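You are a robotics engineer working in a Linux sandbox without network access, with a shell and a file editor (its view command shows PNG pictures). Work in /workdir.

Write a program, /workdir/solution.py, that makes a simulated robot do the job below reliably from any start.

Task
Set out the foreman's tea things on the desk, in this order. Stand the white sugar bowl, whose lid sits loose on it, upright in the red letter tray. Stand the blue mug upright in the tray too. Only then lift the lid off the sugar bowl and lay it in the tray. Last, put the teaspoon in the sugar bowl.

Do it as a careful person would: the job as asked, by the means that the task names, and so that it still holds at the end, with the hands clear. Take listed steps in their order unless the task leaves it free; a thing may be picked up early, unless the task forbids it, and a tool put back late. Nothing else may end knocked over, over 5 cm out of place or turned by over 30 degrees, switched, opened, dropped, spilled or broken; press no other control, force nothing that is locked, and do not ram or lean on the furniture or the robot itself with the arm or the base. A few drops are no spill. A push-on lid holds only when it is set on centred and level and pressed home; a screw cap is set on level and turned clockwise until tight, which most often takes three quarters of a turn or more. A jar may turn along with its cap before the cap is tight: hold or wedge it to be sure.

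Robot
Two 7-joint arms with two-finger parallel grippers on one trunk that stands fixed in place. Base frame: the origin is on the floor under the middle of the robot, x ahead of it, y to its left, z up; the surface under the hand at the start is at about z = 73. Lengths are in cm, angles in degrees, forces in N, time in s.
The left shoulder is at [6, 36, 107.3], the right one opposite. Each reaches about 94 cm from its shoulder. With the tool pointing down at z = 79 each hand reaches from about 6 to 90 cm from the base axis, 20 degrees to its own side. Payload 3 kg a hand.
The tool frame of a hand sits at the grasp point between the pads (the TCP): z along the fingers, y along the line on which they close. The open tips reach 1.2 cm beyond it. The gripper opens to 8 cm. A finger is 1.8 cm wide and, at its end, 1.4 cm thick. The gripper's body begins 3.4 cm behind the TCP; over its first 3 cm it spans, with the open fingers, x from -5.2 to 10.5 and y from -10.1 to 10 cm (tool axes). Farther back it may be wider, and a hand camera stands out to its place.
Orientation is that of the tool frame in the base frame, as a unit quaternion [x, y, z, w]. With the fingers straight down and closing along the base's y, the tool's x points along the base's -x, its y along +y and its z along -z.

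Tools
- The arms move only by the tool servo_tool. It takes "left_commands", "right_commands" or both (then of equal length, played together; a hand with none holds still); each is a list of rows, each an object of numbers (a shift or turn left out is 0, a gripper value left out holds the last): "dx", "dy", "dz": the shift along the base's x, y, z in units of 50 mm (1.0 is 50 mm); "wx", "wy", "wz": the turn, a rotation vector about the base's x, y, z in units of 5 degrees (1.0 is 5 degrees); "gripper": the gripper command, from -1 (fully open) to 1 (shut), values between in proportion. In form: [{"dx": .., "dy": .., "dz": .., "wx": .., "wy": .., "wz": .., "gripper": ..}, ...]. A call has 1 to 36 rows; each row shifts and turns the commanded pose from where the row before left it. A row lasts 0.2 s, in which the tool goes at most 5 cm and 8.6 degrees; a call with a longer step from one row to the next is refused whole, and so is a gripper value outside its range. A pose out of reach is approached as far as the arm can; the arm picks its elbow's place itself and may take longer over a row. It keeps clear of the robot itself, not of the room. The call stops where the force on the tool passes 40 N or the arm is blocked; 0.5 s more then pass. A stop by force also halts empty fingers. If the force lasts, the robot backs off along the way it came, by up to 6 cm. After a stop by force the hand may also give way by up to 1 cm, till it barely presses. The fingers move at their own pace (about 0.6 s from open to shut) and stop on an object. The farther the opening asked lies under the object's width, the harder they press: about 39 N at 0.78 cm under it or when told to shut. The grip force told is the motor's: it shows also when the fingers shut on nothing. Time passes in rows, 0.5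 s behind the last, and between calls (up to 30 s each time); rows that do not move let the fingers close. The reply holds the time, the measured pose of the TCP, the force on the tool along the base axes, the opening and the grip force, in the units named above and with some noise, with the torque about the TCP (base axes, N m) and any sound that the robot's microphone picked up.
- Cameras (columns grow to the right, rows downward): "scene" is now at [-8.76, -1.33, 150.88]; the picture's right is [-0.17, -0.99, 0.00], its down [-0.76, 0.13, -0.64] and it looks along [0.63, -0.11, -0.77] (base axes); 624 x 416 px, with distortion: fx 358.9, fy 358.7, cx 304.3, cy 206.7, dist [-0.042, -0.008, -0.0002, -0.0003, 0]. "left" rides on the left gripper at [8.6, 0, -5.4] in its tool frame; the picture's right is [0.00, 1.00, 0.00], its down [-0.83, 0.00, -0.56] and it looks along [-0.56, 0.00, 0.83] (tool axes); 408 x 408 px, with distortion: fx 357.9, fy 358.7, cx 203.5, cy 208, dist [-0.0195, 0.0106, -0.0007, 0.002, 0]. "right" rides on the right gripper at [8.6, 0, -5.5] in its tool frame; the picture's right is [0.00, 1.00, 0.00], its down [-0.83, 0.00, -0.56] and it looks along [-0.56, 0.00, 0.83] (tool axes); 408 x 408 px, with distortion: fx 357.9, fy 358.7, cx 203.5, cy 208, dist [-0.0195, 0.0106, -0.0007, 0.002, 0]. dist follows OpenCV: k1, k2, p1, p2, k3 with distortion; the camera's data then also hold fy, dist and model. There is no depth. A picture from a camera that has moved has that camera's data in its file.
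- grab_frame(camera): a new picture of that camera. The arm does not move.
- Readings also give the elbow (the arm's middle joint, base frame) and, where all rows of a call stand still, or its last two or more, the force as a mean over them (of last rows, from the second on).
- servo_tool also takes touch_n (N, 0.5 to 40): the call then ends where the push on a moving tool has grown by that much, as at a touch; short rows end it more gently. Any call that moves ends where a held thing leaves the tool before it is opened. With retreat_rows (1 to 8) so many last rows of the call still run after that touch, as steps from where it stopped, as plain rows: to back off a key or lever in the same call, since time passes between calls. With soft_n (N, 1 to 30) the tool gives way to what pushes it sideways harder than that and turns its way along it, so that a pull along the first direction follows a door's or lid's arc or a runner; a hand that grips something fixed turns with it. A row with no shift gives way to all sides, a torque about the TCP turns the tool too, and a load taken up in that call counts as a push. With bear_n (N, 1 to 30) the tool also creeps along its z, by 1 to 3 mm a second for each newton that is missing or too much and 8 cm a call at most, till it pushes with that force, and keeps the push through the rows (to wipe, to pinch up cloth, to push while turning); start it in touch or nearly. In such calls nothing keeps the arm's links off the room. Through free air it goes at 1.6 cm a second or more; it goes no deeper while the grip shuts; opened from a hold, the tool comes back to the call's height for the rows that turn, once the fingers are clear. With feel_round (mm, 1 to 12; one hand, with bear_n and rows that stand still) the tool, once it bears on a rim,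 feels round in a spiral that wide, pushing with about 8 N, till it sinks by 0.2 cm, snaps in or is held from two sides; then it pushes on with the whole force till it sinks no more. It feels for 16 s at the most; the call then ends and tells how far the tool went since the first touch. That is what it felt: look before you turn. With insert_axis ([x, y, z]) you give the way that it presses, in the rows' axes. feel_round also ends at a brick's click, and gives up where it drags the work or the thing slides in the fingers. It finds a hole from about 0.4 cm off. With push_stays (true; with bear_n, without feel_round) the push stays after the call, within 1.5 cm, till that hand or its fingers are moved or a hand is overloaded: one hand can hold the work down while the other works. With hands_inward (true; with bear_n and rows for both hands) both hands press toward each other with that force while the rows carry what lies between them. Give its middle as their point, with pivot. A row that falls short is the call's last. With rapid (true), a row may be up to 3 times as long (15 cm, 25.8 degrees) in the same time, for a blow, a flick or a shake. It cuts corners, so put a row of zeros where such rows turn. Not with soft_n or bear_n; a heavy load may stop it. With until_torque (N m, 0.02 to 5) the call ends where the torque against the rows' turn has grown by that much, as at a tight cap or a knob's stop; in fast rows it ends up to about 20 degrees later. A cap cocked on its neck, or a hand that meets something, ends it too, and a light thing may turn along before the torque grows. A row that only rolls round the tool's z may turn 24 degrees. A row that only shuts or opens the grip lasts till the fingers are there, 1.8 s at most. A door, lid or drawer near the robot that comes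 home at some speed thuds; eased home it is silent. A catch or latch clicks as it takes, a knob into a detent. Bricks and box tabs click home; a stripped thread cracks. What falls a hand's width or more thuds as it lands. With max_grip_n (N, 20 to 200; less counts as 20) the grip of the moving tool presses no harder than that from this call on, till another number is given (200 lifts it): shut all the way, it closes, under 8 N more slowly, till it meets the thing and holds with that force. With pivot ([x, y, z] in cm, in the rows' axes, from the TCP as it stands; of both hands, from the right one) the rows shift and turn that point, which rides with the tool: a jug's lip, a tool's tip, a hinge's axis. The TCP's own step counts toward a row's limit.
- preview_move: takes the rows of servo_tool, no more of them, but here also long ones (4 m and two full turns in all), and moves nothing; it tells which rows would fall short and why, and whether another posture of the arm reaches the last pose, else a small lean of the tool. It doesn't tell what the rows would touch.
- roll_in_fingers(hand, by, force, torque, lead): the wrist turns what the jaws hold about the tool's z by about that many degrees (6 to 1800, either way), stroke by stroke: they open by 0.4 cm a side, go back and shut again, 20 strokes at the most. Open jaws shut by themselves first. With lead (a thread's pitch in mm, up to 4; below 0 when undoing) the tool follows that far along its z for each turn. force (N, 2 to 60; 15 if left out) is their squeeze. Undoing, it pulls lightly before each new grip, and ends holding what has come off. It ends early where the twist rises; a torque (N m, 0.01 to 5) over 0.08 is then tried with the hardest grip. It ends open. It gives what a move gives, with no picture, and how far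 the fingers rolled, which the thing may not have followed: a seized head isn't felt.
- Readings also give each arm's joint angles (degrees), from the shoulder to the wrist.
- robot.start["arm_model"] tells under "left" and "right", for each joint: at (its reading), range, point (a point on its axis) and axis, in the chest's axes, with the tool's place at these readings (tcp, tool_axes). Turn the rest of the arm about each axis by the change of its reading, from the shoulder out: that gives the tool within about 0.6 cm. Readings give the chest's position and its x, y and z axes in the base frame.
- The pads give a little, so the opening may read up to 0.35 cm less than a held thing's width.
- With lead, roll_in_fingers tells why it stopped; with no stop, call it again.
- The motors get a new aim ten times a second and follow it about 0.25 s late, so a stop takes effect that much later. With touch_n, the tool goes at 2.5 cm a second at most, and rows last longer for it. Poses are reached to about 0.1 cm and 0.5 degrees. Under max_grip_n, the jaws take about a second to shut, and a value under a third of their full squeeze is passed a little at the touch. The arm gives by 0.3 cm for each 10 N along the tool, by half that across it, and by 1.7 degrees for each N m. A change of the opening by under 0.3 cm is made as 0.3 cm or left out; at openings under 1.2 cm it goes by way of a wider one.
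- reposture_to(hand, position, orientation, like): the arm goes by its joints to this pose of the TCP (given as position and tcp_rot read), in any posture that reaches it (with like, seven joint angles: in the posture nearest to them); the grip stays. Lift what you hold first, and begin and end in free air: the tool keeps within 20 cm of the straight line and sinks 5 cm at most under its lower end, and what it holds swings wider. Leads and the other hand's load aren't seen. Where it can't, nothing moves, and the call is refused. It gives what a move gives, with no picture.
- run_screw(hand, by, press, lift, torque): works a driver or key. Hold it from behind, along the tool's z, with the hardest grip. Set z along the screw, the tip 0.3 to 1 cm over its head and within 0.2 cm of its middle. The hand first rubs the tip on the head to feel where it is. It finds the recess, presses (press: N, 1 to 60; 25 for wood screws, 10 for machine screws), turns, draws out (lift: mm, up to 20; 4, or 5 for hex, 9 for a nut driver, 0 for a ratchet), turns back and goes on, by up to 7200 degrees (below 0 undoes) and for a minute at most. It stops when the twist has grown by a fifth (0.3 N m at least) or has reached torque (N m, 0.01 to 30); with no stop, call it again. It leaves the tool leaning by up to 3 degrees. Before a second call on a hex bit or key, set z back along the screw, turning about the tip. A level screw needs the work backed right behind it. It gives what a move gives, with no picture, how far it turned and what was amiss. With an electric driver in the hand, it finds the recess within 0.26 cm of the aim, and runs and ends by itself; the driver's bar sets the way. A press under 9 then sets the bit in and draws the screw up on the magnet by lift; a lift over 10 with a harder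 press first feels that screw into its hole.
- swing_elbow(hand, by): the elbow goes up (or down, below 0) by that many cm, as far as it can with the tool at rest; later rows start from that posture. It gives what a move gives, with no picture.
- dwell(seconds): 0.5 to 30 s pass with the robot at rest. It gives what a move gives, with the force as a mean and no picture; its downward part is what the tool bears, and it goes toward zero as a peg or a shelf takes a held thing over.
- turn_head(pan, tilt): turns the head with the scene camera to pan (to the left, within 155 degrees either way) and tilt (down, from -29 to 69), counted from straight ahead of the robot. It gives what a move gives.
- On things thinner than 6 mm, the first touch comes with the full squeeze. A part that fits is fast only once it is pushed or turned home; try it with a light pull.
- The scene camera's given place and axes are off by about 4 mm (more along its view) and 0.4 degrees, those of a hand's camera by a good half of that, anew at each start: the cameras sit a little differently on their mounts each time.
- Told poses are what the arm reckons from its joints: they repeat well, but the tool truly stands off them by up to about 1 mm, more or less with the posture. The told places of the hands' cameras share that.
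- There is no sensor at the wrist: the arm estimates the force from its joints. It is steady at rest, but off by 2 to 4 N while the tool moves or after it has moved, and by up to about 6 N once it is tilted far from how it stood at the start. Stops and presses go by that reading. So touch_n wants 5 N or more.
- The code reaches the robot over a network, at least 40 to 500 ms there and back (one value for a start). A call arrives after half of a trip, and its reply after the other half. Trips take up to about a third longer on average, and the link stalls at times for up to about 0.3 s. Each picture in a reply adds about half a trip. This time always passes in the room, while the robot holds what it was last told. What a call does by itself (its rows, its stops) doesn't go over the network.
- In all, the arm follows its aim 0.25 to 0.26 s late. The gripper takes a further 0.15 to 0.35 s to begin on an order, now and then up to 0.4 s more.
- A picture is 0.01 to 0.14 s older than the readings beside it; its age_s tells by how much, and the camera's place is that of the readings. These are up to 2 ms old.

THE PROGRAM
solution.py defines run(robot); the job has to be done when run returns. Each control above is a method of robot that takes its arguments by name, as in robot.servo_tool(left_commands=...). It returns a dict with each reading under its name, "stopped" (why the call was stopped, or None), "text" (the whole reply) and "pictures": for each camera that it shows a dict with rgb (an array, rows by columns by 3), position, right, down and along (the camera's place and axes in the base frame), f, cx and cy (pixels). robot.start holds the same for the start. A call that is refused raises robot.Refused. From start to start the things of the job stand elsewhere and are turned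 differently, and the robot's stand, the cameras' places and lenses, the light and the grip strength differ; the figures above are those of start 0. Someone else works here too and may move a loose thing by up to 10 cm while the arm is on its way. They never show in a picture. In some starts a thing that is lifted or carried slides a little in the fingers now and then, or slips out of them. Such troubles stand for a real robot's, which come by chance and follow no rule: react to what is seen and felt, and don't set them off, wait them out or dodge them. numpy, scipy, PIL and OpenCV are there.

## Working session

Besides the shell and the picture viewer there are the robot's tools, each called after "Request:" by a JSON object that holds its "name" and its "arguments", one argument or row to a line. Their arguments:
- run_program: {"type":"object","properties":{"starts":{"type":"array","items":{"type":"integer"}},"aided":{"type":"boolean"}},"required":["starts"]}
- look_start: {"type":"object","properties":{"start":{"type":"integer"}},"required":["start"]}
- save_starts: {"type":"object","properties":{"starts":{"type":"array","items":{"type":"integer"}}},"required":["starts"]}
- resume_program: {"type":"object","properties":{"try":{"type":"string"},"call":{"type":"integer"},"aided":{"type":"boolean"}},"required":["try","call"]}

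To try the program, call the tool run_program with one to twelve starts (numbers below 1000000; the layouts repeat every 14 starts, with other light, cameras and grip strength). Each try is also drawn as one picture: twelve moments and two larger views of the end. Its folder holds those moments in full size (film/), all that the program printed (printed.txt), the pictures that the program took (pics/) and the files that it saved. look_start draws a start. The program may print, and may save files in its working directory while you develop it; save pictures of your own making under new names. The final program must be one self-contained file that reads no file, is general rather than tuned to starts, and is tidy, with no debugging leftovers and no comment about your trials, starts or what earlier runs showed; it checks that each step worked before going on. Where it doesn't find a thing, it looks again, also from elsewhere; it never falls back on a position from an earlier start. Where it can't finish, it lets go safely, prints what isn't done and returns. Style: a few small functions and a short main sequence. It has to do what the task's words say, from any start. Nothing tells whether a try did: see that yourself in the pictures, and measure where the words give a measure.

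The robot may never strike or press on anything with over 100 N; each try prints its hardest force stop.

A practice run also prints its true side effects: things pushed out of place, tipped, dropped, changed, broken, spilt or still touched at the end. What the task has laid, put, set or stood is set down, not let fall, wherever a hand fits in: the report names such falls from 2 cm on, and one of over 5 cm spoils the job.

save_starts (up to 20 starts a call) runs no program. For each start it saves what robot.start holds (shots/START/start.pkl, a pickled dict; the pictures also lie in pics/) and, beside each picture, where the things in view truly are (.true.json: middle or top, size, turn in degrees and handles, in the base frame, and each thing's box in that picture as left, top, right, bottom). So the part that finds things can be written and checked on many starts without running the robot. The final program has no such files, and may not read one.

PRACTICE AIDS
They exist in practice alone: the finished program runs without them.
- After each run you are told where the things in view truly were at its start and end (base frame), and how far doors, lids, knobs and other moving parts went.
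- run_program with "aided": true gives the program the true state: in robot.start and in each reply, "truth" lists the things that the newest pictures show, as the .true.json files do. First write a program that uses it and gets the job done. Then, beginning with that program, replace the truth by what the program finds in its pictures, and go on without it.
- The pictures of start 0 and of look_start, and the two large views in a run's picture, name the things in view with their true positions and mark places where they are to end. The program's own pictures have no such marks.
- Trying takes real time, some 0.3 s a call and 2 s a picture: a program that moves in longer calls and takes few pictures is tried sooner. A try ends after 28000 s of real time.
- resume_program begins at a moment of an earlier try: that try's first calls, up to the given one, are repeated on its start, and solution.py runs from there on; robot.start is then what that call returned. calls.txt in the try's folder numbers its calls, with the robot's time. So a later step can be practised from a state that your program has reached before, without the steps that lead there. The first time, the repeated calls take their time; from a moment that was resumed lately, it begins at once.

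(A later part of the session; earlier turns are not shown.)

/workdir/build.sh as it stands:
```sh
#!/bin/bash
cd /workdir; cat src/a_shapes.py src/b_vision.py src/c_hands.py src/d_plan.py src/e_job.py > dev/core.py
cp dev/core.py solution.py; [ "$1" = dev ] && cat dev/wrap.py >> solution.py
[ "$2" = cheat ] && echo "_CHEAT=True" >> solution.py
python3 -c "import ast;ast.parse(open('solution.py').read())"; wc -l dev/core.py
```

```bash
cd /workdir && cat src/e_job.py; cat dev/wrap.py; cat dev/lg.sh
```

```text
# ---------------------------------------------------------------- the desk and the job

SURVEY = [("left", 54, 45), ("left", 54, 15), ("right", 54, -10), ("right", 54, -35)]
SEARCH = [("right", 66, -20), ("right", 44, -15), ("left", 44, 25), ("left", 64, 5), ("left", 66, 35)]
STEPS = {"bowl": "the sugar bowl is not in the tray", "mug": "the mug is not in the tray",
         "lid": "the lid is not in the tray", "spoon": "the teaspoon is not in the sugar bowl"}


class Desk:
    """What is known of the desk: the things of the job, bare wood and other clutter."""

    def __init__(self):
        self.things, self.lost = {}, dict.fromkeys(("tray", "mug", "bowl", "spoon"))
        self.held, self.dropped = None, set()
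        self.bare, self.covered = np.zeros((2, *GRID.shape[:2]), bool)

    def note(self, thing):
        self.things[thing.name] = thing
        self.lost.pop(thing.name, None)

    def remove(self, name):
        self.things = {other.name: other for other in self.others(name)}

    def forget(self, thing):
        self.remove(thing.name)
        self.lost[thing.name] = thing.place

    def lid_is_off(self):
        return "lid" in self.things or self.held == "lid"

    def pieces(self, *names):
        """The things; where the lid is named and sits on the bowl, these are two."""
        bowl = self.things.get("bowl")
        if "lid" in names and bowl and bowl.shape == "lidded bowl":
            return {**self.things, "bowl": replace(bowl, shape="bowl"), "lid": Thing("lid", bowl.place + (0, 0, LID_SEAT))}
        return self.things

    def others(self, *but):
        return [thing for name, thing in self.pieces(*but).items() if name not in but]

    def parts(self, *but):
        """The parts of the other things; of the tray only its walls, with the open side closed."""
        return [part for thing in self.others(*but) for part in
                (thing.parts()[1:4] + thing.shifted(0, 0, 180).parts()[3:4] if thing.shape == "tray" else thing.parts())]

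    def front(self):
        """The x of the desk's front edge."""
        return np.median(GRID[np.argmax(self.bare, axis=0), 0, 0][self.bare.any(0)]) if self.bare.any() else 0

    def clutter(self):
        """A map of the ground that is taken up by what isn't part of the job, with a margin."""
        taken = np.uint8(self.covered & ~self.bare & (GRID[..., 0] > self.front() + 3) | (GRID[..., 0] > 102))
        return cv2.dilate(cv2.erode(taken, disc(1.5 / CELL)), disc(3 / CELL))

    def could_be(self, thing):
        """Whether the thing would be on the desk and out of the clutter, whose edges may look like it."""
        return thing.place[0] > self.front() + 1 and pick(self.clutter(), on_grid(thing.points())).mean() < 0.5

    def heights(self, margin, *but):
        """A height map of the other things, widened by the margin; clutter counts as tall."""
        heights = np.full(GRID.shape[:2], DESK - 0.6, np.float32)
        for part in sorted(self.parts(*but), key=lambda part: part[:, 2].max()):
            fill(heights, on_grid(part), part[:, 2].max())
        return np.maximum(cv2.dilate(heights, disc(margin / CELL)), self.clutter() * np.float32(DESK + 35))

    def note_ground(self, view, clutter=False):
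        clear = view.without([part for thing in self.others() for part in thing.parts()], 8).clear
        self.bare |= view.flatten(view.colours["wood"] * clear, DESK) > 0.9
        self.covered |= clutter & (view.flatten((1 - view.colours["wood"]) * clear, DESK) > 0.9)

    def screens(self, view, name):
        """The parts that may hide the thing in the view; the tray's slots could also pass for a spoon."""
        if name == "spoon":
            return self.parts(name)
        tray, thing = self.things.get("tray"), self.things.get(name)
        walls = walls_between(tray, view.eye, thing.place) if tray and thing and name != "tray" else []
        return self.parts(name, "tray") + walls

    def track(self, view, name, share):
        """Fits the thing anew where that share of it should be in sight, and forgets it if it isn't there."""
        view, known = view.without(self.screens(view, name)), self.things.get(name)
        if known and (view.share(known) < share or view.distance(known) > max(45, known.seen_from)):
            return False
        fits = [refine(view, known)] if known else []
        if name == "spoon" or not known or view.quality(fits[0]) < 0.15:
            shape = known.shape if known else "lidded bowl" if name == "bowl" and not self.lid_is_off() else name
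            fits += [fit for fit in detect(view, shape, self.things.get("tray"))
                     if not known or np.linalg.norm(fit.place - known.place) < 13]
        best = max((fit for fit in fits if view.quality(fit) > 0 and self.could_be(fit)), key=view.score, default=None)
        if best:
            self.note(replace(best, seen_from=view.distance(best)))
        elif known:
            self.forget(known)
        return best is not None

    def check_lid(self, view):
        """Unless the lid is known to be elsewhere, a close look tells whether it is on the bowl."""
        bowl, view = self.things["bowl"], view.without(self.screens(view, "bowl"))
        if not self.lid_is_off() and view.distance(bowl) < 43 and view.share(bowl) > 0.8:
            self.note(with_true_lid(view, bowl))
            self.lost["lid"] = bowl.place
        if self.things["bowl"].shape != "bowl":
            self.lost.pop("lid", None)

    def spot_spoon_in_bowl(self, view):
        bowl = self.things.get("bowl")
        view = view.without(self.parts("spoon", "bowl", "tray"))
        if bowl and bowl.shape == "bowl" and view.share(bowl) > 0.9 and view.distance(bowl) < 60:
            spoon = leaning_spoon(view, bowl)
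            if view.share(spoon) > 0.7 and view.quality(spoon) > 0:
                self.note(spoon)
                return True
        return False

    def update(self, view, focus=(0, 0, 0)):
        """Brings everything up to date, and what is at the focus even if half hidden; tells what was seen."""
        near = {thing.name for thing in self.others("tray") if np.linalg.norm((thing.place - focus)[:2]) < 5}
        seen = set()
        for name in ("tray", "mug", "bowl", "lid", "spoon"):
            if name not in {*self.things, *self.lost}:
                continue
            if name == "spoon" and (name in self.lost or self.is_done(name)) and self.spot_spoon_in_bowl(view):
                seen.add(name)
            elif self.track(view, name, 0.35 if name in near else 0.7):
                seen.add(name)
                if name == "bowl":
                    self.check_lid(view)
        self.note_ground(view)
        return seen

    def is_done(self, name):
        thing, tray = self.things.get(name), self.things.get("tray")
        if name == "spoon":
            return thing and thing.pitch > 0
        return thing and tray and in_tray(tray, thing) and name not in self.dropped

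    def steps_left(self):
        return [name for name in STEPS if not self.is_done(name)]

    def next_thing(self):
        """What to take next, or None; a lid that is off before its time comes first."""
        name = next(iter(self.steps_left()), None)
        return "lid" if name in ("bowl", "mug") and "lid" in self.things else name


class Job:
    """The two hands at work on the desk."""

    def __init__(self, robot):
        self.hands = {name: Hand(robot, name) for name in ("left", "right")}
        self.desk, self.busy = Desk(), None

    def go(self, hand, pose):
        """Takes the hand over everything known, and high enough for a thing that is lost."""
        heights = np.maximum(self.desk.heights(2.5), DESK + 10 if self.desk.lost else 0)
        hand.move(*route(hand, hand.unwound(pose), heights))

    def rest(self, but=None):
        for hand in self.hands.values():
            if hand is not but and apart(hand.pose, hand.rest) > 1:
                hand.aim = hand.rest
                self.go(hand, hand.rest)

    def travel(self, hand, pose):
        self.rest(but=hand)
        self.go(hand, pose)

    def look_from(self, side, x, y):
        self.travel(self.hands[side], np.array([x, y, DESK + 43, 0, 0, 0]))
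        view = self.hands[side].view()
        self.desk.update(view)
        return view

    def look_at(self, hand, place):
        x, y, _ = place - hand.shoulder
        yaw = np.degrees(np.arctan2(y, x))
        over = hand.shoulder + turned((min(np.hypot(x, y) - 7, 72), 0, 0), yaw)
        self.travel(hand, np.r_[over[:2], DESK + 25, yaw, 0, 0])
        return self.desk.update(hand.view())

    def survey(self):
        """Calibrates the cameras and maps the whole desk."""
        for hand in self.hands.values():
            hand.calibrate()
        views = [self.look_from(*spot) for spot in SURVEY]
        self.search()
        for view in views:
            self.desk.note_ground(view, clutter=True)
        for thing in self.desk.others():
            if not self.desk.could_be(thing):
                self.desk.forget(thing)

    def search(self):
        """Looks for what is lost: where it last was, then all over the desk."""
        for name, place in list(self.desk.lost.items()):
            if name in self.desk.lost and place is not None:
                self.look_at(self.hands["left" if place[1] > 0 else "right"], place)
        for spot in SURVEY + SEARCH:
            if self.desk.lost:
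                self.look_from(*spot)

    def hover(self, name, held=None):
        """Plans the move, goes over its next pose and looks, till the plan holds from close by."""
        looks, ignored = 0, set(self.desk.lost) - {name, "tray", "bowl"}
        for _ in range(10):
            for lost in set(self.desk.lost) - ignored:
                raise Mishap(f"the {lost} is not to be seen")
            move = plan(name, self.desk, list(self.hands.values()), held)
            hand, pose, grip = move.hand, move.release if held else move.grasp, GRIPS[name]
            looks *= apart(pose, hand.aim) < 1
            hand.aim, entry = pose, backed(pose, grip.behind)
            spots = [raised(pose, 2.5)] if held else [withdrawn(entry, 10), raised(entry, 3)]
            if looks == len(spots):
                return move
            self.travel(hand, spots[looks])
            if not held and abs(hand.width - grip.opening) > 0.3:
                hand.grip(grip.opening)
            self.desk.update(hand.view(), (move.goal if held else move.thing).place)
            looks += 1
        raise Mishap("each look changes the plan")

    def take(self, name):
        move = self.busy = self.hover(name)
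        hand, grip, hold = move.hand, GRIPS[name], HOLDS[name][move.hold]
        if hand.lower(raised(backed(move.grasp, grip.behind), grip.beyond)):
            raise Mishap("the fingers met something")
        hand.move(raised(move.grasp, grip.beyond), step=0.6)
        hand.lower(raised(move.grasp, -grip.beyond), 0.15)
        if hand.pose[2] > move.grasp[2] + 0.3:
            raise Mishap("the fingers did not get low enough")
        hand.grip(grip.most)
        hand.grip(0)
        if not grip.least < hand.width < grip.most:
            raise Mishap("the fingers missed it")
        self.desk.remove(name)
        self.desk.held = name
        hand.load = [rotation(hold).inv().apply(part - hold[:3]) for part in Thing(move.thing.shape, np.zeros(3)).parts()]
        hand.move(raised(hand.pose, 1.5), step=0.7)
        if not grip.least < hand.width < grip.most:
            raise Mishap("it slid in the fingers")

    def has_lid_alone(self):
        """Whether the bowl has dropped from under its lid: the camera then sees past its belly."""
        hand, thing = self.busy.hand, self.busy.thing
        if thing.shape != "lidded bowl" or not 7 < hand.width < 7.8:
            return False
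        bowl = replace(thing, place=hand.pose[:3] - turned(HOLDS["bowl"][self.busy.hold][:3], hand.pose[3]))
        _, _, colour, area = hand.view(hide_load=False).matches(bowl)[1]
        return colour < 0.5 * area

    def put(self, name):
        """Sets the thing down by touch, and looks whether it is there."""
        move = self.hover(name, self.busy)
        hand, grip = move.hand, GRIPS[name]
        if self.has_lid_alone():
            raise Mishap("it dropped from under its lid")
        touched = hand.set_down(move.release)
        if hand.width < grip.least * 0.9 or not (touched or name == "spoon"):
            raise Mishap("it slipped out")
        if hand.pose[2] > move.release[2] + grip.sag:
            raise Mishap("it came down on something")
        is_seat = name == "lid" and move.goal.place[2] > DESK + LID_SEAT / 2
        if is_seat and hand.pose[2] > move.release[2] + 0.25:
            hand.feel_in()
        self.release()
        self.desk.dropped.discard(name)
        placed_thing = replace(self.desk.things["bowl"], shape="lidded bowl") if is_seat else move.goal
        self.desk.note(placed_thing)
        if placed_thing.name not in self.look_at(hand, placed_thing.place):
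            self.desk.forget(placed_thing)

    def release(self):
        """Opens the fingers and draws them out the way they came."""
        hand, grip = self.busy.hand, GRIPS[self.busy.thing.name]
        hand.grip(grip.opening)
        hand.load, self.busy, self.desk.held = [], None, None
        out = raised(backed(hand.pose, grip.behind), grip.beyond)
        hand.follow([raised(hand.pose, grip.beyond), out], 0.8)
        hand.follow([raised(out, 7)], 2)

    def put_back(self):
        """Sets what is still in the hand down where it came from; a lid without its bowl goes on the bare desk."""
        hand, pose = self.busy.hand, self.busy.grasp
        if not self.has_lid_alone():
            self.travel(hand, raised(pose, 2.5))
        if self.has_lid_alone():
            pose = self.place_for_lid()
            self.travel(hand, raised(pose, 2.5))
        hand.set_down(pose)

    def place_for_lid(self):
        """Finds the bowl that has dropped from under its lid; gives the pose that sets the lid down clear of it."""
        hand, desk = self.busy.hand, self.desk
        hand.load, desk.held = hand.load[:len(LID_TOP)], "lid"
        desk.lost["bowl"] = (self.busy.grasp[:3] + hand.pose[:3]) / 2
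        self.search()
        poses = raised(holding("bowl", relay_stops(self.busy.thing, desk))[:, self.busy.hold], -BOWL_SHOULDER)
        return hand.unwound(poses[np.argmin(pose_costs(hand, poses, GRIPS["bowl"], [(np.inf, desk.heights(2))]))])

    def recover(self):
        """After a mishap: lets go safely and leaves the thing to be found and set down anew."""
        for hand in self.hands.values():
            hand.failed.append(hand.aim)
        if not self.busy:
            return
        hand, name = self.busy.hand, self.busy.thing.name
        if hand.load:
            hand.grip(0)
            if hand.width > GRIPS[name].least / 2:
                with suppress(Mishap):
                    self.put_back()
        self.desk.dropped.add(name)
        self.desk.forget(Thing(self.desk.held or name, hand.pose[:3]))
        self.release()

    def work(self):
        """Does the steps in their order; after a mishap it looks again and takes up the first one that is left."""
        tries = Counter()
        while max(tries.values(), default=0) < 10:
            name = "search"
            try:
                self.search()
                name = self.desk.next_thing()
                if not name:
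                    return
                self.take(name)
                self.put(name)
                for hand in self.hands.values():
                    hand.failed.clear()
            except Mishap as mishap:
                print(f"{name}: {mishap}")
                self.recover()
            tries[name] += 1


def run(robot):
    job = Job(robot)
    try:
        job.survey()
        job.work()
        job.rest()
    except Mishap as mishap:
        print(mishap)
    for name in job.desk.steps_left():
        print("Not done:", STEPS[name])


# ======== DEV WRAPPER
import pickle as _pk, time as _tm, traceback as _tb
_CHEAT=False; _LOG=[]; _T={}; _N=[0]; _R=[None]
def _log(*a):
    with open('log.txt','a') as f: print(*a,file=f)
_TN={'tray':'letter tray','mug':'mug','bowl':'sugar bowl','lid':'sugar bowl lid','spoon':'teaspoon'}
def _true(shape):
    t=_T.get(_TN[shape])
    if not t: return None
    p=np.r_[t['centre'][:2],t['foot_top_z'][0]]
    if shape=='mug': p=p-turned((1.9,0,0),t['yaw'])
    return Thing(shape,p,t['yaw'])
_J=[None]; _LAST={}
def _held(): return _J[0].desk.held
def _upd(r):
    _R[0]=r; now={t['name']:t for t in r.get('truth',[]) or []}; _T.update(now)
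    for n in _TN:
        t=now.get(_TN[n])
        if t:
            o=_LAST.get(n); _LAST[n]=t
            if o and n!=_held() and not(n=='lid' and _held()=='bowl') and (np.linalg.norm(np.subtract(o['centre'],t['centre']))>.6 or abs(o['tilt']-t['tilt'])>8):
                _log('MOVED',n,o['centre'],o['yaw'],'->',t['centre'],t['yaw'],'tilt',t['tilt'])
            elif n==_held(): _log('HELD',n,t['centre'],t['yaw'],'tilt',t['tilt'],'foot',t['foot_top_z'][0])
_send=Hand.send
def _send2(self,rows,**o):
    s=_send(self,rows,**o); r=self.reading; _upd(r)
    _log(f"  {r['clock']:.1f} {self.name[0]} n={len(rows)} {'T' if o else ''} {np.round(self.measured(),2).tolist()} F={r[self.name+'_force']} w={self.width} j={np.round(r[self.name+'_joint angles']).astype(int).tolist()}", ('STOP '+s.split(': ',1)[-1][:45]) if s else '', r.get('sound','') or r.get('sounds',''))
    if 'microphone' in r['text'] or 'sound' in r['text'] or 'heard' in r['text']: _log('   TEXT',r['text'][-200:].replace('\n',' / '))
    return s
Hand.send=_send2
_view=Hand.view
def _view2(self,**kw):
    rb=self.robot
    class P:
        def grab_frame(_,**k):
            r=rb.grab_frame(**k); _upd(r); return r
    self.robot=P(); v=_view(self,**kw); self.robot=rb; v.hand=self; v.reading=_R[0]; return v
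Hand.view=_view2
_update=Desk.update
def _dump(self): return {k:(t.shape,t.place,t.yaw,t.pitch,t.seen_from) for k,t in self.things.items()}
def _update2(self,view,target=(0,0,0)):
    _N[0]+=1; t0=_tm.process_time(); before=_dump(self); lost0=dict(self.lost)
    seen=_update(self,view,target); line=f'LOOK {_N[0]} {_tm.process_time()-t0:.1f}s'
    for n in seen:
        t=self.things.get(n); tt=_true(n)
        if not t: continue
        line+=f' | {t.shape} q{view.without(self.parts(n,"tray","bowl") if t.pitch else self.screens(view,n)).quality(t):.2f}'
        if tt and not t.pitch: line+=f' e={np.round(t.place-tt.place,2).tolist()[:2]}'+(f' {(t.yaw-tt.yaw+180)%360-180:.0f}' if n not in('bowl','lid') else '')
        else: line+=f' at {np.round(t.place,1).tolist()} {t.yaw:.0f} {t.pitch}'
    _log(line,*(['LOST',list(self.lost)] if self.lost else []))
    r=view.reading; h=view.hand
    _pk.dump(dict(pic=r['pictures'][h.name],sideways=h.sideways,clear=np.packbits(view.clear),truth=r.get('truth'),before=before,lost=lost0,target=target,
        lid_on='lid' not in self.things and _held()!='lid',held=_held(),pose=h.measured(),after=_dump(self)),open(f'v{_N[0]:02d}.pkl','wb'))
    return seen
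Desk.update=_update2
_plan=plan
def plan(name,desk,hands,held=None):
    t0=_tm.process_time(); m=_plan(name,desk,hands,held)
    _log(f'PLAN {name} {m.hand.name} c={m.cost:.1f} h={m.hold} g={np.round(m.grasp[:5],1).tolist()} r={np.round(m.release[:5],1).tolist()} goal={np.round(m.goal.place,1).tolist()},{m.goal.yaw:.0f} {_tm.process_time()-t0:.1f}s')
    return m
_cal=Hand.calibrate
def _cal2(self):
    _cal(self); _log('CAL',self.name,round(self.sideways,3))
Hand.calibrate=_cal2
_rel=Job.release
def _rel2(self):
    _log('RELEASE',self.busy.thing.name); _rel(self)
Job.release=_rel2
_rec=Job.recover
def _rec2(self):
    _log('MISHAP',_tb.format_exc().splitlines()[-1]); _rec(self)
Job.recover=_rec2
_sur=Job.survey
def _sur2(self):
    _J[0]=self; _sur(self); d=self.desk
    _pk.dump(dict(bare=np.packbits(d.bare),covered=np.packbits(d.covered),things=_dump(d)),open('desk.pkl','wb'))
Job.survey=_sur2
_hla=Job.has_lid_alone
def _hla2(self):
    r=_hla(self)
    if self.busy.thing.shape=='lidded bowl' and self.busy.hand.width<7.8: _log('LIDALONE',r,self.busy.hand.width)
    return r
Job.has_lid_alone=_hla2
_fi=Hand.feel_in
def _fi2(self):
    _fi(self); _log('FEEL',self.reading['text'][:420].replace('\n',' / '))
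Hand.feel_in=_fi2
#!/bin/bash
# compact log view: lg.sh RUN [from [to]] ; A=1 shows all motion rows
f=/workdir/runs/${1/_/_start}/log.txt
awk -v a=${2:-0} -v b=${3:-999} -v all=${A:-0} '/^LOOK/{n=$2} n>=a&&n<=b&&(all||!/^  [0-9]/||/STOP/||/ T /)' $f | sed -e 's/ j=\[[^]]*\]//' -e 's/, /,/g' -e 's/<run_path>.Mishap: //' -e 's/ [0-9.]*s$//' -e 's/the force on the tool changed.*/touch/' -e 's/; the commanded.*//' | cut -c1-190
```

```bash
cd /workdir && ./build.sh dev && cat dev/res.py && cat dev/faults.py
```

```text
1025 dev/core.py
import sys,glob,re
for f in sorted((f for g in sys.argv[1:] for f in glob.glob(f'/workdir/runs/{g}/log.txt')),key=lambda f:(f[14:17],int(f[23:-8]))):
    L=open(f).read().splitlines(); out=[]
    for i,l in enumerate(L):
        if l.startswith('LOOK'): n=l.split()[1]
        if l.startswith('FAULT'):
            h=[x for x in L[i+1:i+8] if x.startswith('HELD')]
            out.append(f"[{n}] {' '.join(l.split()[1:5])} -> "+(re.sub(r', ',',',h[-1][5:]) if h else '?'))
        if l.startswith('MISHAP') and 'injected' not in l: out.append(f"[{n}] "+l.split(': ',1)[1][:45])
    print(f[14:-8],'\n   '.join(['']+out[:14]))

_RNG=[None]; _go=Job.go
def _go2(self,hand,pose):
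    name=self.desk.held
    if _RNG[0] is None: _RNG[0]=np.random.default_rng(int(abs(hand.robot.start['right_position'][0])*100)+_SEED)
    if hand.load and _FAULTS.get(name):
        kind=_FAULTS[name].pop(0)
        heights=self.desk.heights(2.5); way=route(hand,hand.unwound(pose),heights)
        k=int(_RNG[0].integers(1,len(way)))
        if kind=='capture':
            ok=[i for i in range(len(way)) if np.max(pick(self.desk.heights(.8),on_grid(placed(np.vstack(hand.load),way[i]))))<74]
            k=int(_RNG[0].choice(ok)) if ok else 0
            hand.move(*way[:k+1]); _log('FAULT capture',k,len(way))
            hand.set_down(np.r_[way[k][:2],self.busy.grasp[2],way[k][3:]]); hand.grip(8); hand.move(raised(hand.pose,1.55),step=.5); hand.grip(0); hand.move(way[k],step=1)
            return hand.move(*way[k:])
        hand.move(*way[1:k]); _log('FAULT slip',name,k,len(way),np.round(way[k],1).tolist())
        w=hand.width; hand.send([{'gripper':float(max(-1,1-(w+(1 if name!='lid' else 1.2))/4))},{},{}]); hand.grip(0)
        raise Mishap('injected slip')
    _go(self,hand,pose)
Job.go=_go2
```

Request:
{"name": "run_program", "arguments": {
  "starts": [4,8,12,13,14,16],
  "aided": true
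}}

```text
start 4: the program ran to its end; ended at 159 s after 77 calls; force stops 0; side effects: none; picture: runs/017_start4/film.png
truly, at the start (base frame, cm): sugar bowl middle [73.0, 13.0, 76.2], turned 180.0 degrees; card tray top [70.9, -12.6, 73.4], turned 84.0 degrees; mug middle [91.3, 24.2, 77.7], turned 107.0 degrees; sugar bowl lid middle [73.0, 13.0, 80.6], turned 180.0 degrees; teaspoon middle [60.2, 8.0, 73.7], turned -164.0 degrees; letter tray middle [70.9, -12.6, 76.2], turned 84.0 degrees
truly, at the end (base frame, cm): sugar bowl middle [61.1, -12.0, 76.6], turned 120.0 degrees; card tray top [70.9, -12.6, 73.4], turned 84.0 degrees; mug middle [72.8, -5.8, 78.1], turned 33.0 degrees; sugar bowl lid middle [76.1, -18.9, 75.2], turned 125.0 degrees; teaspoon middle [60.2, 8.0, 73.7], turned -164.0 degrees
truly, parts that move: monitor power button slides from 0 (shut) to 2 (open) mm: -0 at the start, -0 to -0 on the way, -0 at the end; top foremans desk drawer slides from 0 (shut) to 525 (open) mm: 0 at the start, 0 to 0 on the way, 0 at the end; desk phone zero key slides from 0 (shut) to 2 (open) mm: -0 at the start, -0 to -0 on the way, -0 at the end; middle foremans desk drawer slides from 0 (shut) to 525 (open) mm: 0 at the start, 0 to 0 on the way, 0 at the end
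spoon: there is no room for the hand
spoon: there is no room for the hand
spoon: there is no room for the hand
spoon: there is no room for the hand
spoon: there is no room for the hand
spoon: there is no room for the hand
spoon: there is no room for the hand
spoon: there is no room for the hand
spoon: there is no room for the hand
spoon: there is no room for the hand
Not done: the teaspoon is not in the sugar bowl

start 8: the program ran to its end; ended at 291 s after 144 calls; force stops 0; side effects: none; picture: runs/017_start8/film.png
truly, at the start (base frame, cm): sugar bowl middle [73.0, 13.0, 76.2], turned 180.0 degrees; card tray top [70.2, -23.0, 73.4], turned -180.0 degrees; mug middle [66.4, 52.6, 77.7], turned 56.0 degrees; sugar bowl lid middle [73.0, 13.0, 80.6], turned -180.0 degrees; teaspoon middle [72.5, 24.5, 73.7], turned 7.0 degrees; letter tray middle [70.2, -23.0, 76.2], turned -180.0 degrees
truly, at the end (base frame, cm): sugar bowl middle [64.6, -13.4, 76.6], turned -79.0 degrees; card tray top [70.2, -23.0, 73.4], turned -180.0 degrees; mug middle [66.2, -33.9, 78.1], turned -47.0 degrees; sugar bowl lid middle [76.5, -21.1, 75.2], turned -116.0 degrees; teaspoon middle [66.0, -15.4, 79.0], turned 115.0 degrees
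truly, parts that move: monitor power button slides from 0 (shut) to 2 (open) mm: -0 at the start, -0 to -0 on the way, -0 at the end; top foremans desk drawer slides from 0 (shut) to 525 (open) mm: 0 at the start, 0 to 0 on the way, 0 at the end; middle foremans desk drawer slides from 0 (shut) to 525 (open) mm: 0 at the start, 0 to 0 on the way, 0 at the end; desk phone zero key slides from 0 (shut) to 2 (open) mm: -0 at the start, -0 to -0 on the way, -0 at the end; desk phone nine key slides from 0 (shut) to 2 (open) mm: -0 at the start, -0 to -0 on the way, -0 at the end
bowl: the fingers met something
bowl: stopped in row 6 (right hand): the held thing left the tool; the commanded pose is now the measured one

start 12: the program ran to its end; ended at 205 s after 100 calls; force stops 0; side effects: none; picture: runs/017_start12/film.png
truly, at the start (base frame, cm): sugar bowl middle [73.0, 8.0, 76.2], turned 180.0 degrees; card tray top [70.1, -26.9, 73.4], turned -149.0 degrees; mug middle [67.7, 40.7, 77.7], turned -16.0 degrees; sugar bowl lid middle [73.0, 8.0, 80.6], turned 180.0 degrees; teaspoon middle [61.4, 23.8, 73.7], turned 109.0 degrees; letter tray middle [70.1, -26.9, 76.2], turned -149.0 degrees
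truly, at the end (base frame, cm): sugar bowl middle [70.5, -16.0, 76.6], turned -158.0 degrees; card tray top [70.1, -26.9, 73.4], turned -149.0 degrees; mug middle [62.4, -22.0, 78.1], turned -32.0 degrees; sugar bowl lid middle [70.9, -33.7, 75.2], turned -159.0 degrees; teaspoon middle [72.4, -17.9, 79.1], turned 134.0 degrees
truly, parts that move: monitor power button slides from 0 (shut) to 2 (open) mm: -0 at the start, -0 to -0 on the way, -0 at the end; top foremans desk drawer slides from 0 (shut) to 525 (open) mm: 0 at the start, 0 to 0 on the way, 0 at the end; middle foremans desk drawer slides from 0 (shut) to 525 (open) mm: 0 at the start, 0 to 0 on the way, 0 at the end; desk phone zero key slides from 0 (shut) to 2 (open) mm: -0 at the start, -0 to -0 on the way, -0 at the end; desk phone nine key slides from 0 (shut) to 2 (open) mm: -0 at the start, -0 to -0 on the way, -0 at the end

start 13: the program ran to its end; ended at 278 s after 118 calls; force stops 0; side effects: none; picture: runs/017_start13/film.png
truly, at the start (base frame, cm): sugar bowl middle [73.0, 13.0, 76.2], turned 180.0 degrees; card tray top [67.1, -26.7, 73.4], turned -7.0 degrees; mug middle [85.8, 52.0, 77.7], turned 179.0 degrees; sugar bowl lid middle [73.0, 13.0, 80.6], turned -180.0 degrees; teaspoon middle [70.3, 45.1, 73.7], turned -132.0 degrees; letter tray middle [67.1, -26.7, 76.2], turned -7.0 degrees
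truly, at the end (base frame, cm): sugar bowl middle [73.9, -18.1, 76.6], turned -179.0 degrees; mug middle [60.7, -24.3, 78.1], turned 115.0 degrees; sugar bowl lid middle [68.9, -37.3, 75.2], turned -160.0 degrees; teaspoon middle [74.8, -21.0, 79.3], turned 105.0 degrees
truly, parts that move: monitor power button slides from 0 (shut) to 2 (open) mm: -0 at the start, -0 to -0 on the way, -0 at the end; top foremans desk drawer slides from 0 (shut) to 525 (open) mm: 0 at the start, 0 to 0 on the way, 0 at the end; middle foremans desk drawer slides from 0 (shut) to 525 (open) mm: 0 at the start, 0 to 0 on the way, 0 at the end; desk phone zero key slides from 0 (shut) to 2 (open) mm: -0 at the start, -0 to -0 on the way, -0 at the end; desk phone nine key slides from 0 (shut) to 2 (open) mm: -0 at the start, -0 to -0 on the way, -0 at the end

start 14: the program ran to its end; ended at 356 s after 188 calls; force stops 0; side effects: none; picture: runs/017_start14/film.png
truly, at the start (base frame, cm): sugar bowl middle [73.0, 3.0, 76.2], turned 180.0 degrees; card tray top [68.6, -41.1, 73.4], turned 170.0 degrees; mug middle [66.2, 22.2, 77.7], turned 176.0 degrees; sugar bowl lid middle [73.0, 3.0, 80.6], turned -180.0 degrees; teaspoon middle [65.2, 34.4, 73.7], turned -170.0 degrees; letter tray middle [68.6, -41.1, 76.2], turned 170.0 degrees
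truly, at the end (base frame, cm): sugar bowl middle [75.9, -33.0, 76.6], turned -175.0 degrees; card tray top [68.6, -41.1, 73.4], turned 170.0 degrees; mug middle [61.8, -48.5, 78.1], turned 103.0 degrees; sugar bowl lid middle [64.6, -30.5, 75.2], turned 159.0 degrees; teaspoon middle [76.2, -35.8, 79.2], turned 89.0 degrees
truly, parts that move: monitor power button slides from 0 (shut) to 2 (open) mm: -0 at the start, -0 to -0 on the way, -0 at the end; top foremans desk drawer slides from 0 (shut) to 525 (open) mm: 0 at the start, 0 to 0 on the way, 0 at the end; middle foremans desk drawer slides from 0 (shut) to 525 (open) mm: 0 at the start, 0 to 0 on the way, 0 at the end; desk phone zero key slides from 0 (shut) to 2 (open) mm: -0 at the start, -0 to -0 on the way, -0 at the end; desk phone nine key slides from 0 (shut) to 2 (open) mm: -0 at the start, -0 to -0 on the way, -0 at the end
bowl: it dropped from under its lid

start 16: the program ran to its end; ended at 295 s after 123 calls; force stops 0; side effects: none; picture: runs/017_start16/film.png
truly, at the start (base frame, cm): sugar bowl middle [73.0, 13.0, 76.2], turned 180.0 degrees; card tray top [71.5, -30.0, 73.4], turned 13.0 degrees; mug middle [88.1, 41.1, 77.7], turned -106.0 degrees; sugar bowl lid middle [73.0, 13.0, 80.6], turned 180.0 degrees; teaspoon middle [60.4, 47.1, 73.7], turned -102.0 degrees; letter tray middle [71.5, -30.0, 76.2], turned 13.0 degrees
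truly, at the end (base frame, cm): sugar bowl middle [75.1, -19.4, 76.6], turned -159.0 degrees; card tray top [71.5, -30.0, 73.4], turned 13.0 degrees; mug middle [63.7, -23.7, 78.1], turned -96.0 degrees; sugar bowl lid middle [75.6, -35.4, 75.2], turned -177.0 degrees; teaspoon middle [76.2, -17.2, 79.1], turned -124.0 degrees
truly, parts that move: monitor power button slides from 0 (shut) to 2 (open) mm: -0 at the start, -0 to -0 on the way, -0 at the end; top foremans desk drawer slides from 0 (shut) to 525 (open) mm: 0 at the start, 0 to 0 on the way, 0 at the end; middle foremans desk drawer slides from 0 (shut) to 525 (open) mm: 0 at the start, 0 to 0 on the way, 0 at the end; desk phone zero key slides from 0 (shut) to 2 (open) mm: -0 at the start, -0 to -0 on the way, -0 at the end; desk phone nine key slides from 0 (shut) to 2 (open) mm: -0 at the start, -0 to -0 on the way, -0 at the end
mug: the mug is not to be seen
```

```bash
cd /workdir && dev/lg.sh 017_4 | tail -40; python3 dev/res.py '017_*'
```

```text
LOOK 11 0.2s | lidded bowl q0.52 e=[-0.07,0.24]
PLAN mug left c=2.7 h=38 g=[89.4,19.3,81.4,-24.6,25.0] r=[68.1,-5.3,81.8,-110.0,25.0] goal=[71.4,-7.1,73.4],20
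HELD mug [73.0,-5.8,79.6] 32.0 tilt 2 foot 74.7
  96.3 l n=14 T [68.1,-5.36,83.4,-110.5,24.93,0.28] F=[0.3,-0.3,-4.3] w=0.61  
HELD mug [73.0,-5.8,78.2] 32.0 tilt 1 foot 73.3
  99.0 l n=12 T [68.1,-5.35,81.93,-110.55,24.81,0.52] F=[1.0,-0.3,-3.6] w=0.61 STOP touch
RELEASE mug
HELD mug [72.8,-5.8,78.1] 33.0 tilt 0 foot 73.4
LOOK 12 0.6s | lidded bowl q0.68 e=[-0.38,0.3] | mug q0.50 e=[-0.32,0.22] 1
PLAN lid right c=1.1 h=0 g=[60.7,-11.7,82.6,75.0,0.0] r=[76.0,-19.1,76.8,80.0,0.0] goal=[76.0,-19.1,73.4],80
LOOK 13 0.5s | lidded bowl q0.59 e=[-0.06,-0.19] | mug q0.47 e=[0.03,-0.22] 1
PLAN lid right c=-0.5 h=0 g=[61.0,-12.2,82.6,75.0,0.0] r=[76.0,-19.1,76.8,80.0,0.0] goal=[76.0,-19.1,73.4],80
LOOK 14 0.2s | lidded bowl q0.46 e=[-0.02,-0.15]
PLAN lid right c=-1.2 h=0 g=[61.1,-12.2,82.6,75.0,0.0] r=[76.0,-19.1,76.8,80.0,0.0] goal=[76.0,-19.1,73.4],80
  121.7 r n=8 T [61.16,-12.13,82.66,75.05,-0.18,0.14] F=[1.3,-1.2,1.1] w=4.57  
HELD lid [61.2,-12.0,82.5] 120.0 tilt 0 foot 80.7
PLAN lid right c=1.2 h=0 g=[61.1,-12.2,82.6,0.0,0.0] r=[76.0,-19.1,76.8,80.0,0.0] goal=[76.0,-19.1,73.4],80
HELD lid [76.0,-18.9,83.5] 125.0 tilt 0 foot 81.7
HELD lid [76.0,-18.9,83.5] 125.0 tilt 0 foot 81.7
LOOK 15
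PLAN lid right c=-1.3 h=0 g=[61.1,-12.2,82.6,0.0,0.0] r=[76.0,-19.1,76.8,80.0,0.0] goal=[76.0,-19.1,73.4],80
HELD lid [76.1,-18.9,76.6] 125.0 tilt 0 foot 74.8
  132.6 r n=14 T [76.02,-19.02,78.54,79.86,-0.16,-0.01] F=[-0.1,0.5,0.3] w=1.87  
HELD lid [76.1,-18.9,75.2] 125.0 tilt 0 foot 73.4
  135.0 r n=12 T [76.08,-19.03,77.09,79.86,-0.0,0.0] F=[-1.6,0.6,1.2] w=1.87 STOP touch
RELEASE lid
HELD lid [76.1,-18.9,75.2] 125.0 tilt 0 foot 73.4
LOOK 16 0.4s | lid q0.53 e=[-0.23,-0.1] | mug q0.48 e=[-0.06,-0.09] 2
PLAN spoon right c=29.0 h=3 g=[60.9,8.4,74.5,129.6,-40.0] r=[62.9,-43.1,74.5,60.0,-40.0] goal=[63.5,-42.0,73.0],60
LOOK 17 0.9s | spoon q0.35 e=[0.28,-0.12] 0
MISHAP there is no room for the hand
MISHAP there is no room for the hand
MISHAP there is no room for the hand
MISHAP there is no room for the hand
MISHAP there is no room for the hand
MISHAP there is no room for the hand
MISHAP there is no room for the hand
MISHAP there is no room for the hand
MISHAP there is no room for the hand
MISHAP there is no room for the hand
017_start4 
   [17] there is no room for the hand
   [17] there is no room for the hand
   [17] there is no room for the hand
   [17] there is no room for the hand
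   [17] there is no room for the hand
   [17] there is no room for the hand
   [17] there is no room for the hand
   [17] there is no room for the hand
   [17] there is no room for the hand
   [17] there is no room for the hand
017_start8 
   [6] the fingers met something
   [9] stopped in row 6 (right hand): the held thing
017_start12 
017_start13 
017_start14 
   [7] it dropped from under its lid
017_start16 
   [10] the mug is not to be seen
```

View /workdir/runs/017_start4/film.png

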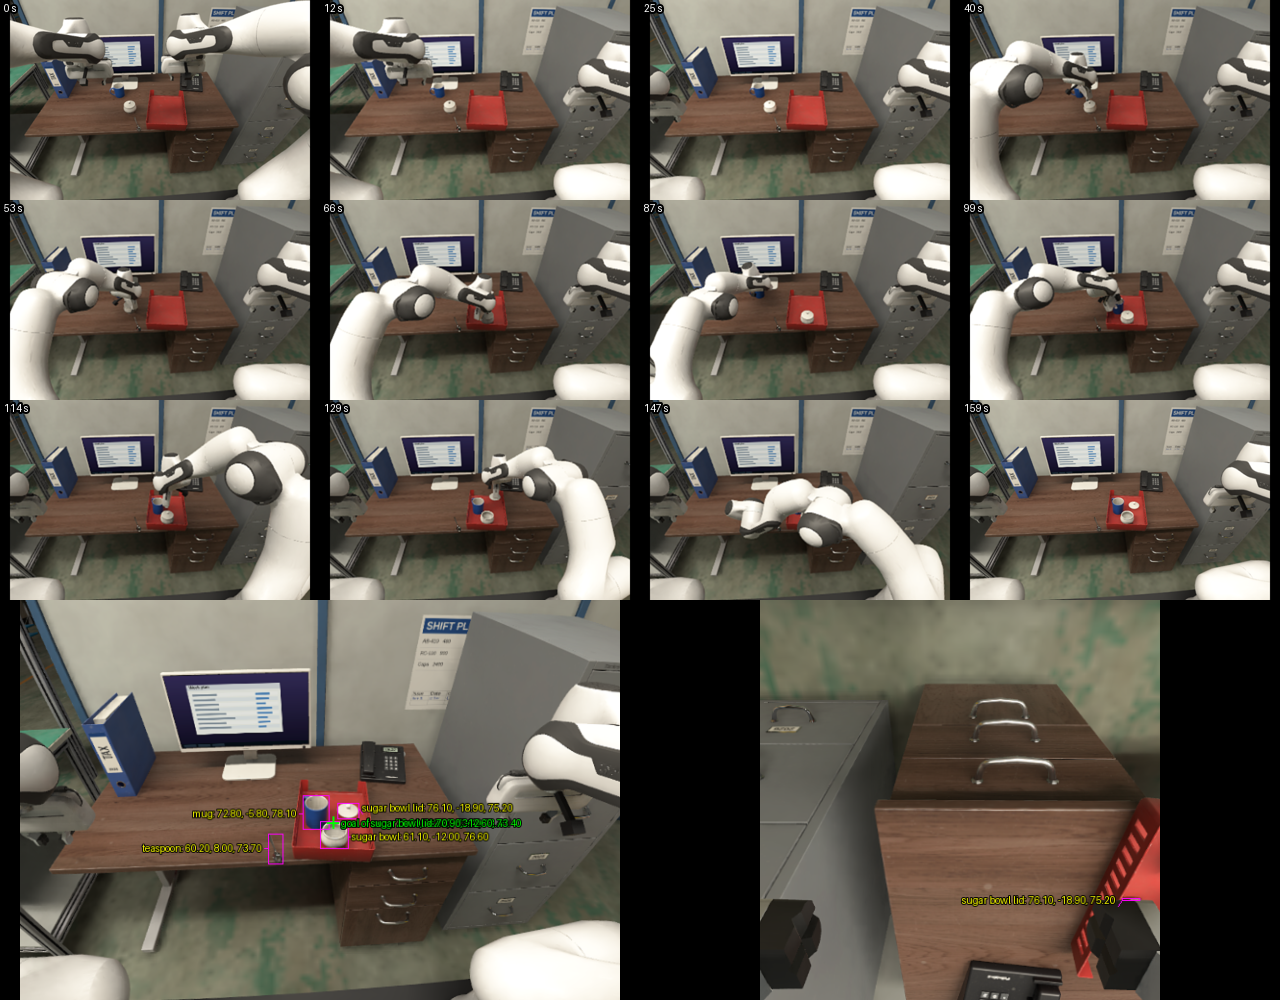

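```bash
cd /workdir && dev/lg.sh 017_8 5 11; echo; dev/lg.sh 017_14 6 14 | grep -v '^PLAN'; echo; dev/lg.sh 017_16 8 13
```

```text
LOOK 5 0.2s | lidded bowl q0.54 e=[0.04,-0.17]
PLAN bowl left c=2.4 h=2 g=[72.6,12.8,79.4,-60.0,20.0] r=[70.2,-13.1,79.8,-80.0,20.0] goal=[70.3,-13.5,73.4],280
LOOK 6 0.2s | lidded bowl q0.44 e=[0.12,-0.21]
PLAN bowl left c=2.4 h=2 g=[72.7,12.8,79.4,-60.0,20.0] r=[70.2,-13.1,79.8,-80.0,20.0] goal=[70.3,-13.5,73.4],280
  49.5 l n=13 T [71.38,15.05,80.37,-59.97,19.76,0.1] F=[0.8,-0.4,0.2] w=8.01 STOP touch
MISHAP the fingers met something
RELEASE bowl
LOOK 7 1.6s | lidded bowl q0.68 e=[0.08,-0.16] | spoon q0.34 e=[-0.12,-0.11] -1
PLAN bowl right c=4.9 h=2 g=[72.7,12.8,79.4,45.0,20.0] r=[75.4,-13.8,79.8,40.0,20.0] goal=[75.7,-13.5,73.4],40
LOOK 8 1.5s | lidded bowl q0.41 e=[-0.17,-0.08] | spoon q0.27 e=[-0.35,-0.41] 2
PLAN bowl right c=2.6 h=2 g=[72.4,12.9,79.4,45.0,20.0] r=[75.4,-13.8,79.8,40.0,20.0] goal=[75.7,-13.5,73.4],40
LOOK 9 0.2s | lidded bowl q0.33 e=[-0.02,-0.04]
PLAN bowl right c=2.6 h=2 g=[72.6,13.0,79.4,45.0,20.0] r=[75.4,-13.8,79.8,40.0,20.0] goal=[75.7,-13.5,73.4],40
  75.6 r n=13 T [70.8,10.99,79.82,45.14,19.88,-0.16] F=[0.2,1.3,1.8] w=7.95  
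  79.4 r n=6 T [72.72,12.85,79.28,45.14,19.88,-0.16] F=[0.6,1.3,1.0] w=8.01 STOP touch
HELD bowl [72.9,13.0,77.7] 180.0 tilt 0 foot 74.5
PLAN bowl right c=1.5 h=2 g=[72.6,13.0,79.4,0.0,20.0] r=[75.4,-13.8,79.8,40.0,20.0] goal=[75.7,-13.5,73.4],40
HELD bowl [73.3,8.1,76.2] 179.0 tilt 0 foot 73.0
  86.2 r n=10  [74.08,-0.76,88.32,42.42,20.19,-0.18] F=[0.5,2.0,-0.5] w=1.62 STOP the held thing left the tool
MISHAP stopped in row 6 (right hand): the held thing left the tool
HELD bowl [73.3,8.1,76.2] 179.0 tilt 0 foot 73.0
RELEASE bowl
HELD bowl [73.3,8.1,76.2] 179.0 tilt 0 foot 73.0
LOOK 10 0.6s | lidded bowl q0.55 e=[-0.22,-0.1]
PLAN bowl right c=3.4 h=2 g=[72.7,8.0,79.4,45.0,20.0] r=[65.2,-13.8,79.8,140.0,20.0] goal=[64.9,-13.6,73.4],140
LOOK 11 1.6s | lidded bowl q0.36 e=[-0.1,-0.14] | spoon q0.33 e=[-0.5,-0.57] 1
PLAN bowl right c=1.1 h=2 g=[72.8,8.0,79.4,45.0,20.0] r=[65.2,-13.8,79.8,140.0,20.0] goal=[64.9,-13.6,73.4],140

LOOK 6 0.5s | lidded bowl q0.07 e=[0.3,0.37]
  44.0 r n=13 T [71.15,1.4,79.92,44.8,20.05,-0.04] F=[-0.2,3.4,-0.2] w=8.0  
  47.5 r n=6 T [72.98,3.23,79.33,44.77,19.99,0.12] F=[-0.1,2.6,1.1] w=8.0 STOP touch
HELD bowl [73.0,3.3,77.4] -174.0 tilt 10 foot 73.0
HELD bowl [75.8,-33.0,84.8] -179.0 tilt 10 foot 80.5
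HELD bowl [75.8,-33.0,84.8] -179.0 tilt 10 foot 80.5
LOOK 7
HELD bowl [75.8,-33.0,84.8] -179.0 tilt 10 foot 80.5
LIDALONE True 7.74
MISHAP it dropped from under its lid
HELD bowl [75.7,-33.1,84.8] -179.0 tilt 10 foot 80.5
HELD bowl [75.7,-33.1,84.8] -179.0 tilt 10 foot 80.5
LIDALONE True 7.74
HELD bowl [75.7,-33.1,84.8] -179.0 tilt 10 foot 80.5
LIDALONE True 7.74
MOVED bowl [75.7,-33.1,84.8] -179.0 -> [66.4,-17.3,94.7] 155.0 tilt 30
HELD lid [68.5,-16.6,98.4] 155.0 tilt 30 foot 94.1
HELD lid [68.5,-16.6,98.4] 155.0 tilt 30 foot 94.1
LOOK 8 0.4s LOST ['bowl']
MOVED bowl [66.4,-17.3,94.7] 155.0 -> [33.7,-48.0,104.8] 138.0 tilt 30
HELD lid [35.9,-47.9,108.5] 138.0 tilt 30 foot 104.2
HELD lid [35.9,-47.9,108.5] 138.0 tilt 30 foot 104.1
HELD lid [35.9,-47.9,108.5] 138.0 tilt 30 foot 104.1
LOOK 9 0.4s LOST ['bowl']
HELD lid [35.9,-47.9,108.5] 138.0 tilt 30 foot 104.1
HELD lid [35.9,-47.9,108.5] 138.0 tilt 30 foot 104.1
LOOK 10 0.8s | mug q0.48 e=[-0.11,-0.02] -0 LOST ['bowl']
HELD lid [35.9,-47.9,108.5] 138.0 tilt 30 foot 104.1
MOVED bowl [33.6,-48.0,104.8] 138.0 -> [52.7,-10.0,112.7] 138.0 tilt 30
HELD lid [55.0,-9.9,116.5] 138.0 tilt 30 foot 112.1
HELD lid [55.0,-9.9,116.4] 138.0 tilt 30 foot 112.1
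LOOK 11 0.5s LOST ['bowl']
MOVED bowl [52.7,-10.0,112.7] 138.0 -> [52.7,-35.1,112.7] 138.0 tilt 30
HELD lid [54.9,-35.0,116.4] 138.0 tilt 30 foot 112.1
HELD lid [54.9,-35.0,116.4] 138.0 tilt 30 foot 112.1
LOOK 12 0.4s LOST ['bowl']
MOVED bowl [52.7,-35.1,112.7] 138.0 -> [64.7,-20.1,112.8] 138.0 tilt 30
HELD lid [66.9,-20.0,116.5] 138.0 tilt 30 foot 112.2
HELD lid [66.9,-20.0,116.5] 138.0 tilt 30 foot 112.2
LOOK 13 0.6s LOST ['bowl']
MOVED bowl [64.7,-20.1,112.8] 138.0 -> [42.7,-15.1,112.7] 138.0 tilt 30
HELD lid [44.9,-15.1,116.4] 138.0 tilt 30 foot 112.1
HELD lid [44.9,-15.1,116.5] 138.0 tilt 30 foot 112.1
LOOK 14 0.4s LOST ['bowl']
MOVED bowl [42.7,-15.1,112.7] 138.0 -> [33.6,-48.1,104.7] 138.0 tilt 30
HELD lid [35.9,-48.1,108.5] 138.0 tilt 30 foot 104.1
HELD lid [35.9,-48.0,108.5] 138.0 tilt 30 foot 104.1
HELD lid [35.9,-48.0,108.5] 138.0 tilt 30 foot 104.1

LOOK 8 0.3s | lidded bowl q0.67 e=[0.17,-0.1]
PLAN mug left c=8.7 h=58 g=[88.6,46.7,81.4,-4.6,25.0] r=[63.2,-18.5,81.8,10.0,25.0] goal=[64.3,-22.1,73.4],260
LOOK 9 0.4s | mug q0.33 e=[-0.06,-0.13] -2
PLAN mug left c=7.5 h=58 g=[87.9,46.5,81.4,2.4,25.0] r=[63.2,-18.5,81.8,10.0,25.0] goal=[64.3,-22.1,73.4],260
MOVED mug [88.1,41.1,77.7] -106.0 -> [83.1,38.9,77.8] -109.0 tilt 0
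MOVED mug [83.1,38.9,77.8] -109.0 -> [80.7,37.8,77.7] -110.0 tilt 0
LOOK 10 0.9s LOST ['mug']
MISHAP the mug is not to be seen
LOOK 11 0.8s | mug q0.45 e=[-0.13,-0.16] 0
PLAN mug left c=5.4 h=101 g=[77.5,39.1,81.2,-79.6,15.0] r=[60.7,-23.0,81.6,-70.0,15.0] goal=[64.3,-22.1,73.4],260
LOOK 12 0.5s | mug q0.43 e=[0.06,0.1] -1
PLAN mug left c=3.6 h=101 g=[77.7,39.4,81.2,-80.8,15.0] r=[60.7,-23.0,81.6,-70.0,15.0] goal=[64.3,-22.1,73.4],260
LOOK 13 0.4s | mug q0.29 e=[-0.05,0.06] 2
PLAN mug left c=3.5 h=101 g=[77.6,39.2,81.2,-78.5,15.0] r=[60.7,-23.0,81.6,-70.0,15.0] goal=[64.3,-22.1,73.4],260
  119.5 l n=11 T [77.51,39.13,81.18,-78.43,15.17,-0.23] F=[-2.1,-1.4,2.0] w=3.55  
HELD mug [80.4,38.0,79.2] -104.0 tilt 2 foot 74.3
PLAN mug left c=4.8 h=101 g=[77.6,39.2,81.2,-78.5,15.0] r=[60.7,-23.0,81.6,-70.0,15.0] goal=[64.3,-22.1,73.4],260
HELD mug [63.8,-23.6,88.3] -96.0 tilt 1 foot 83.4
HELD mug [63.8,-23.6,88.3] -96.0 tilt 2 foot 83.4
```

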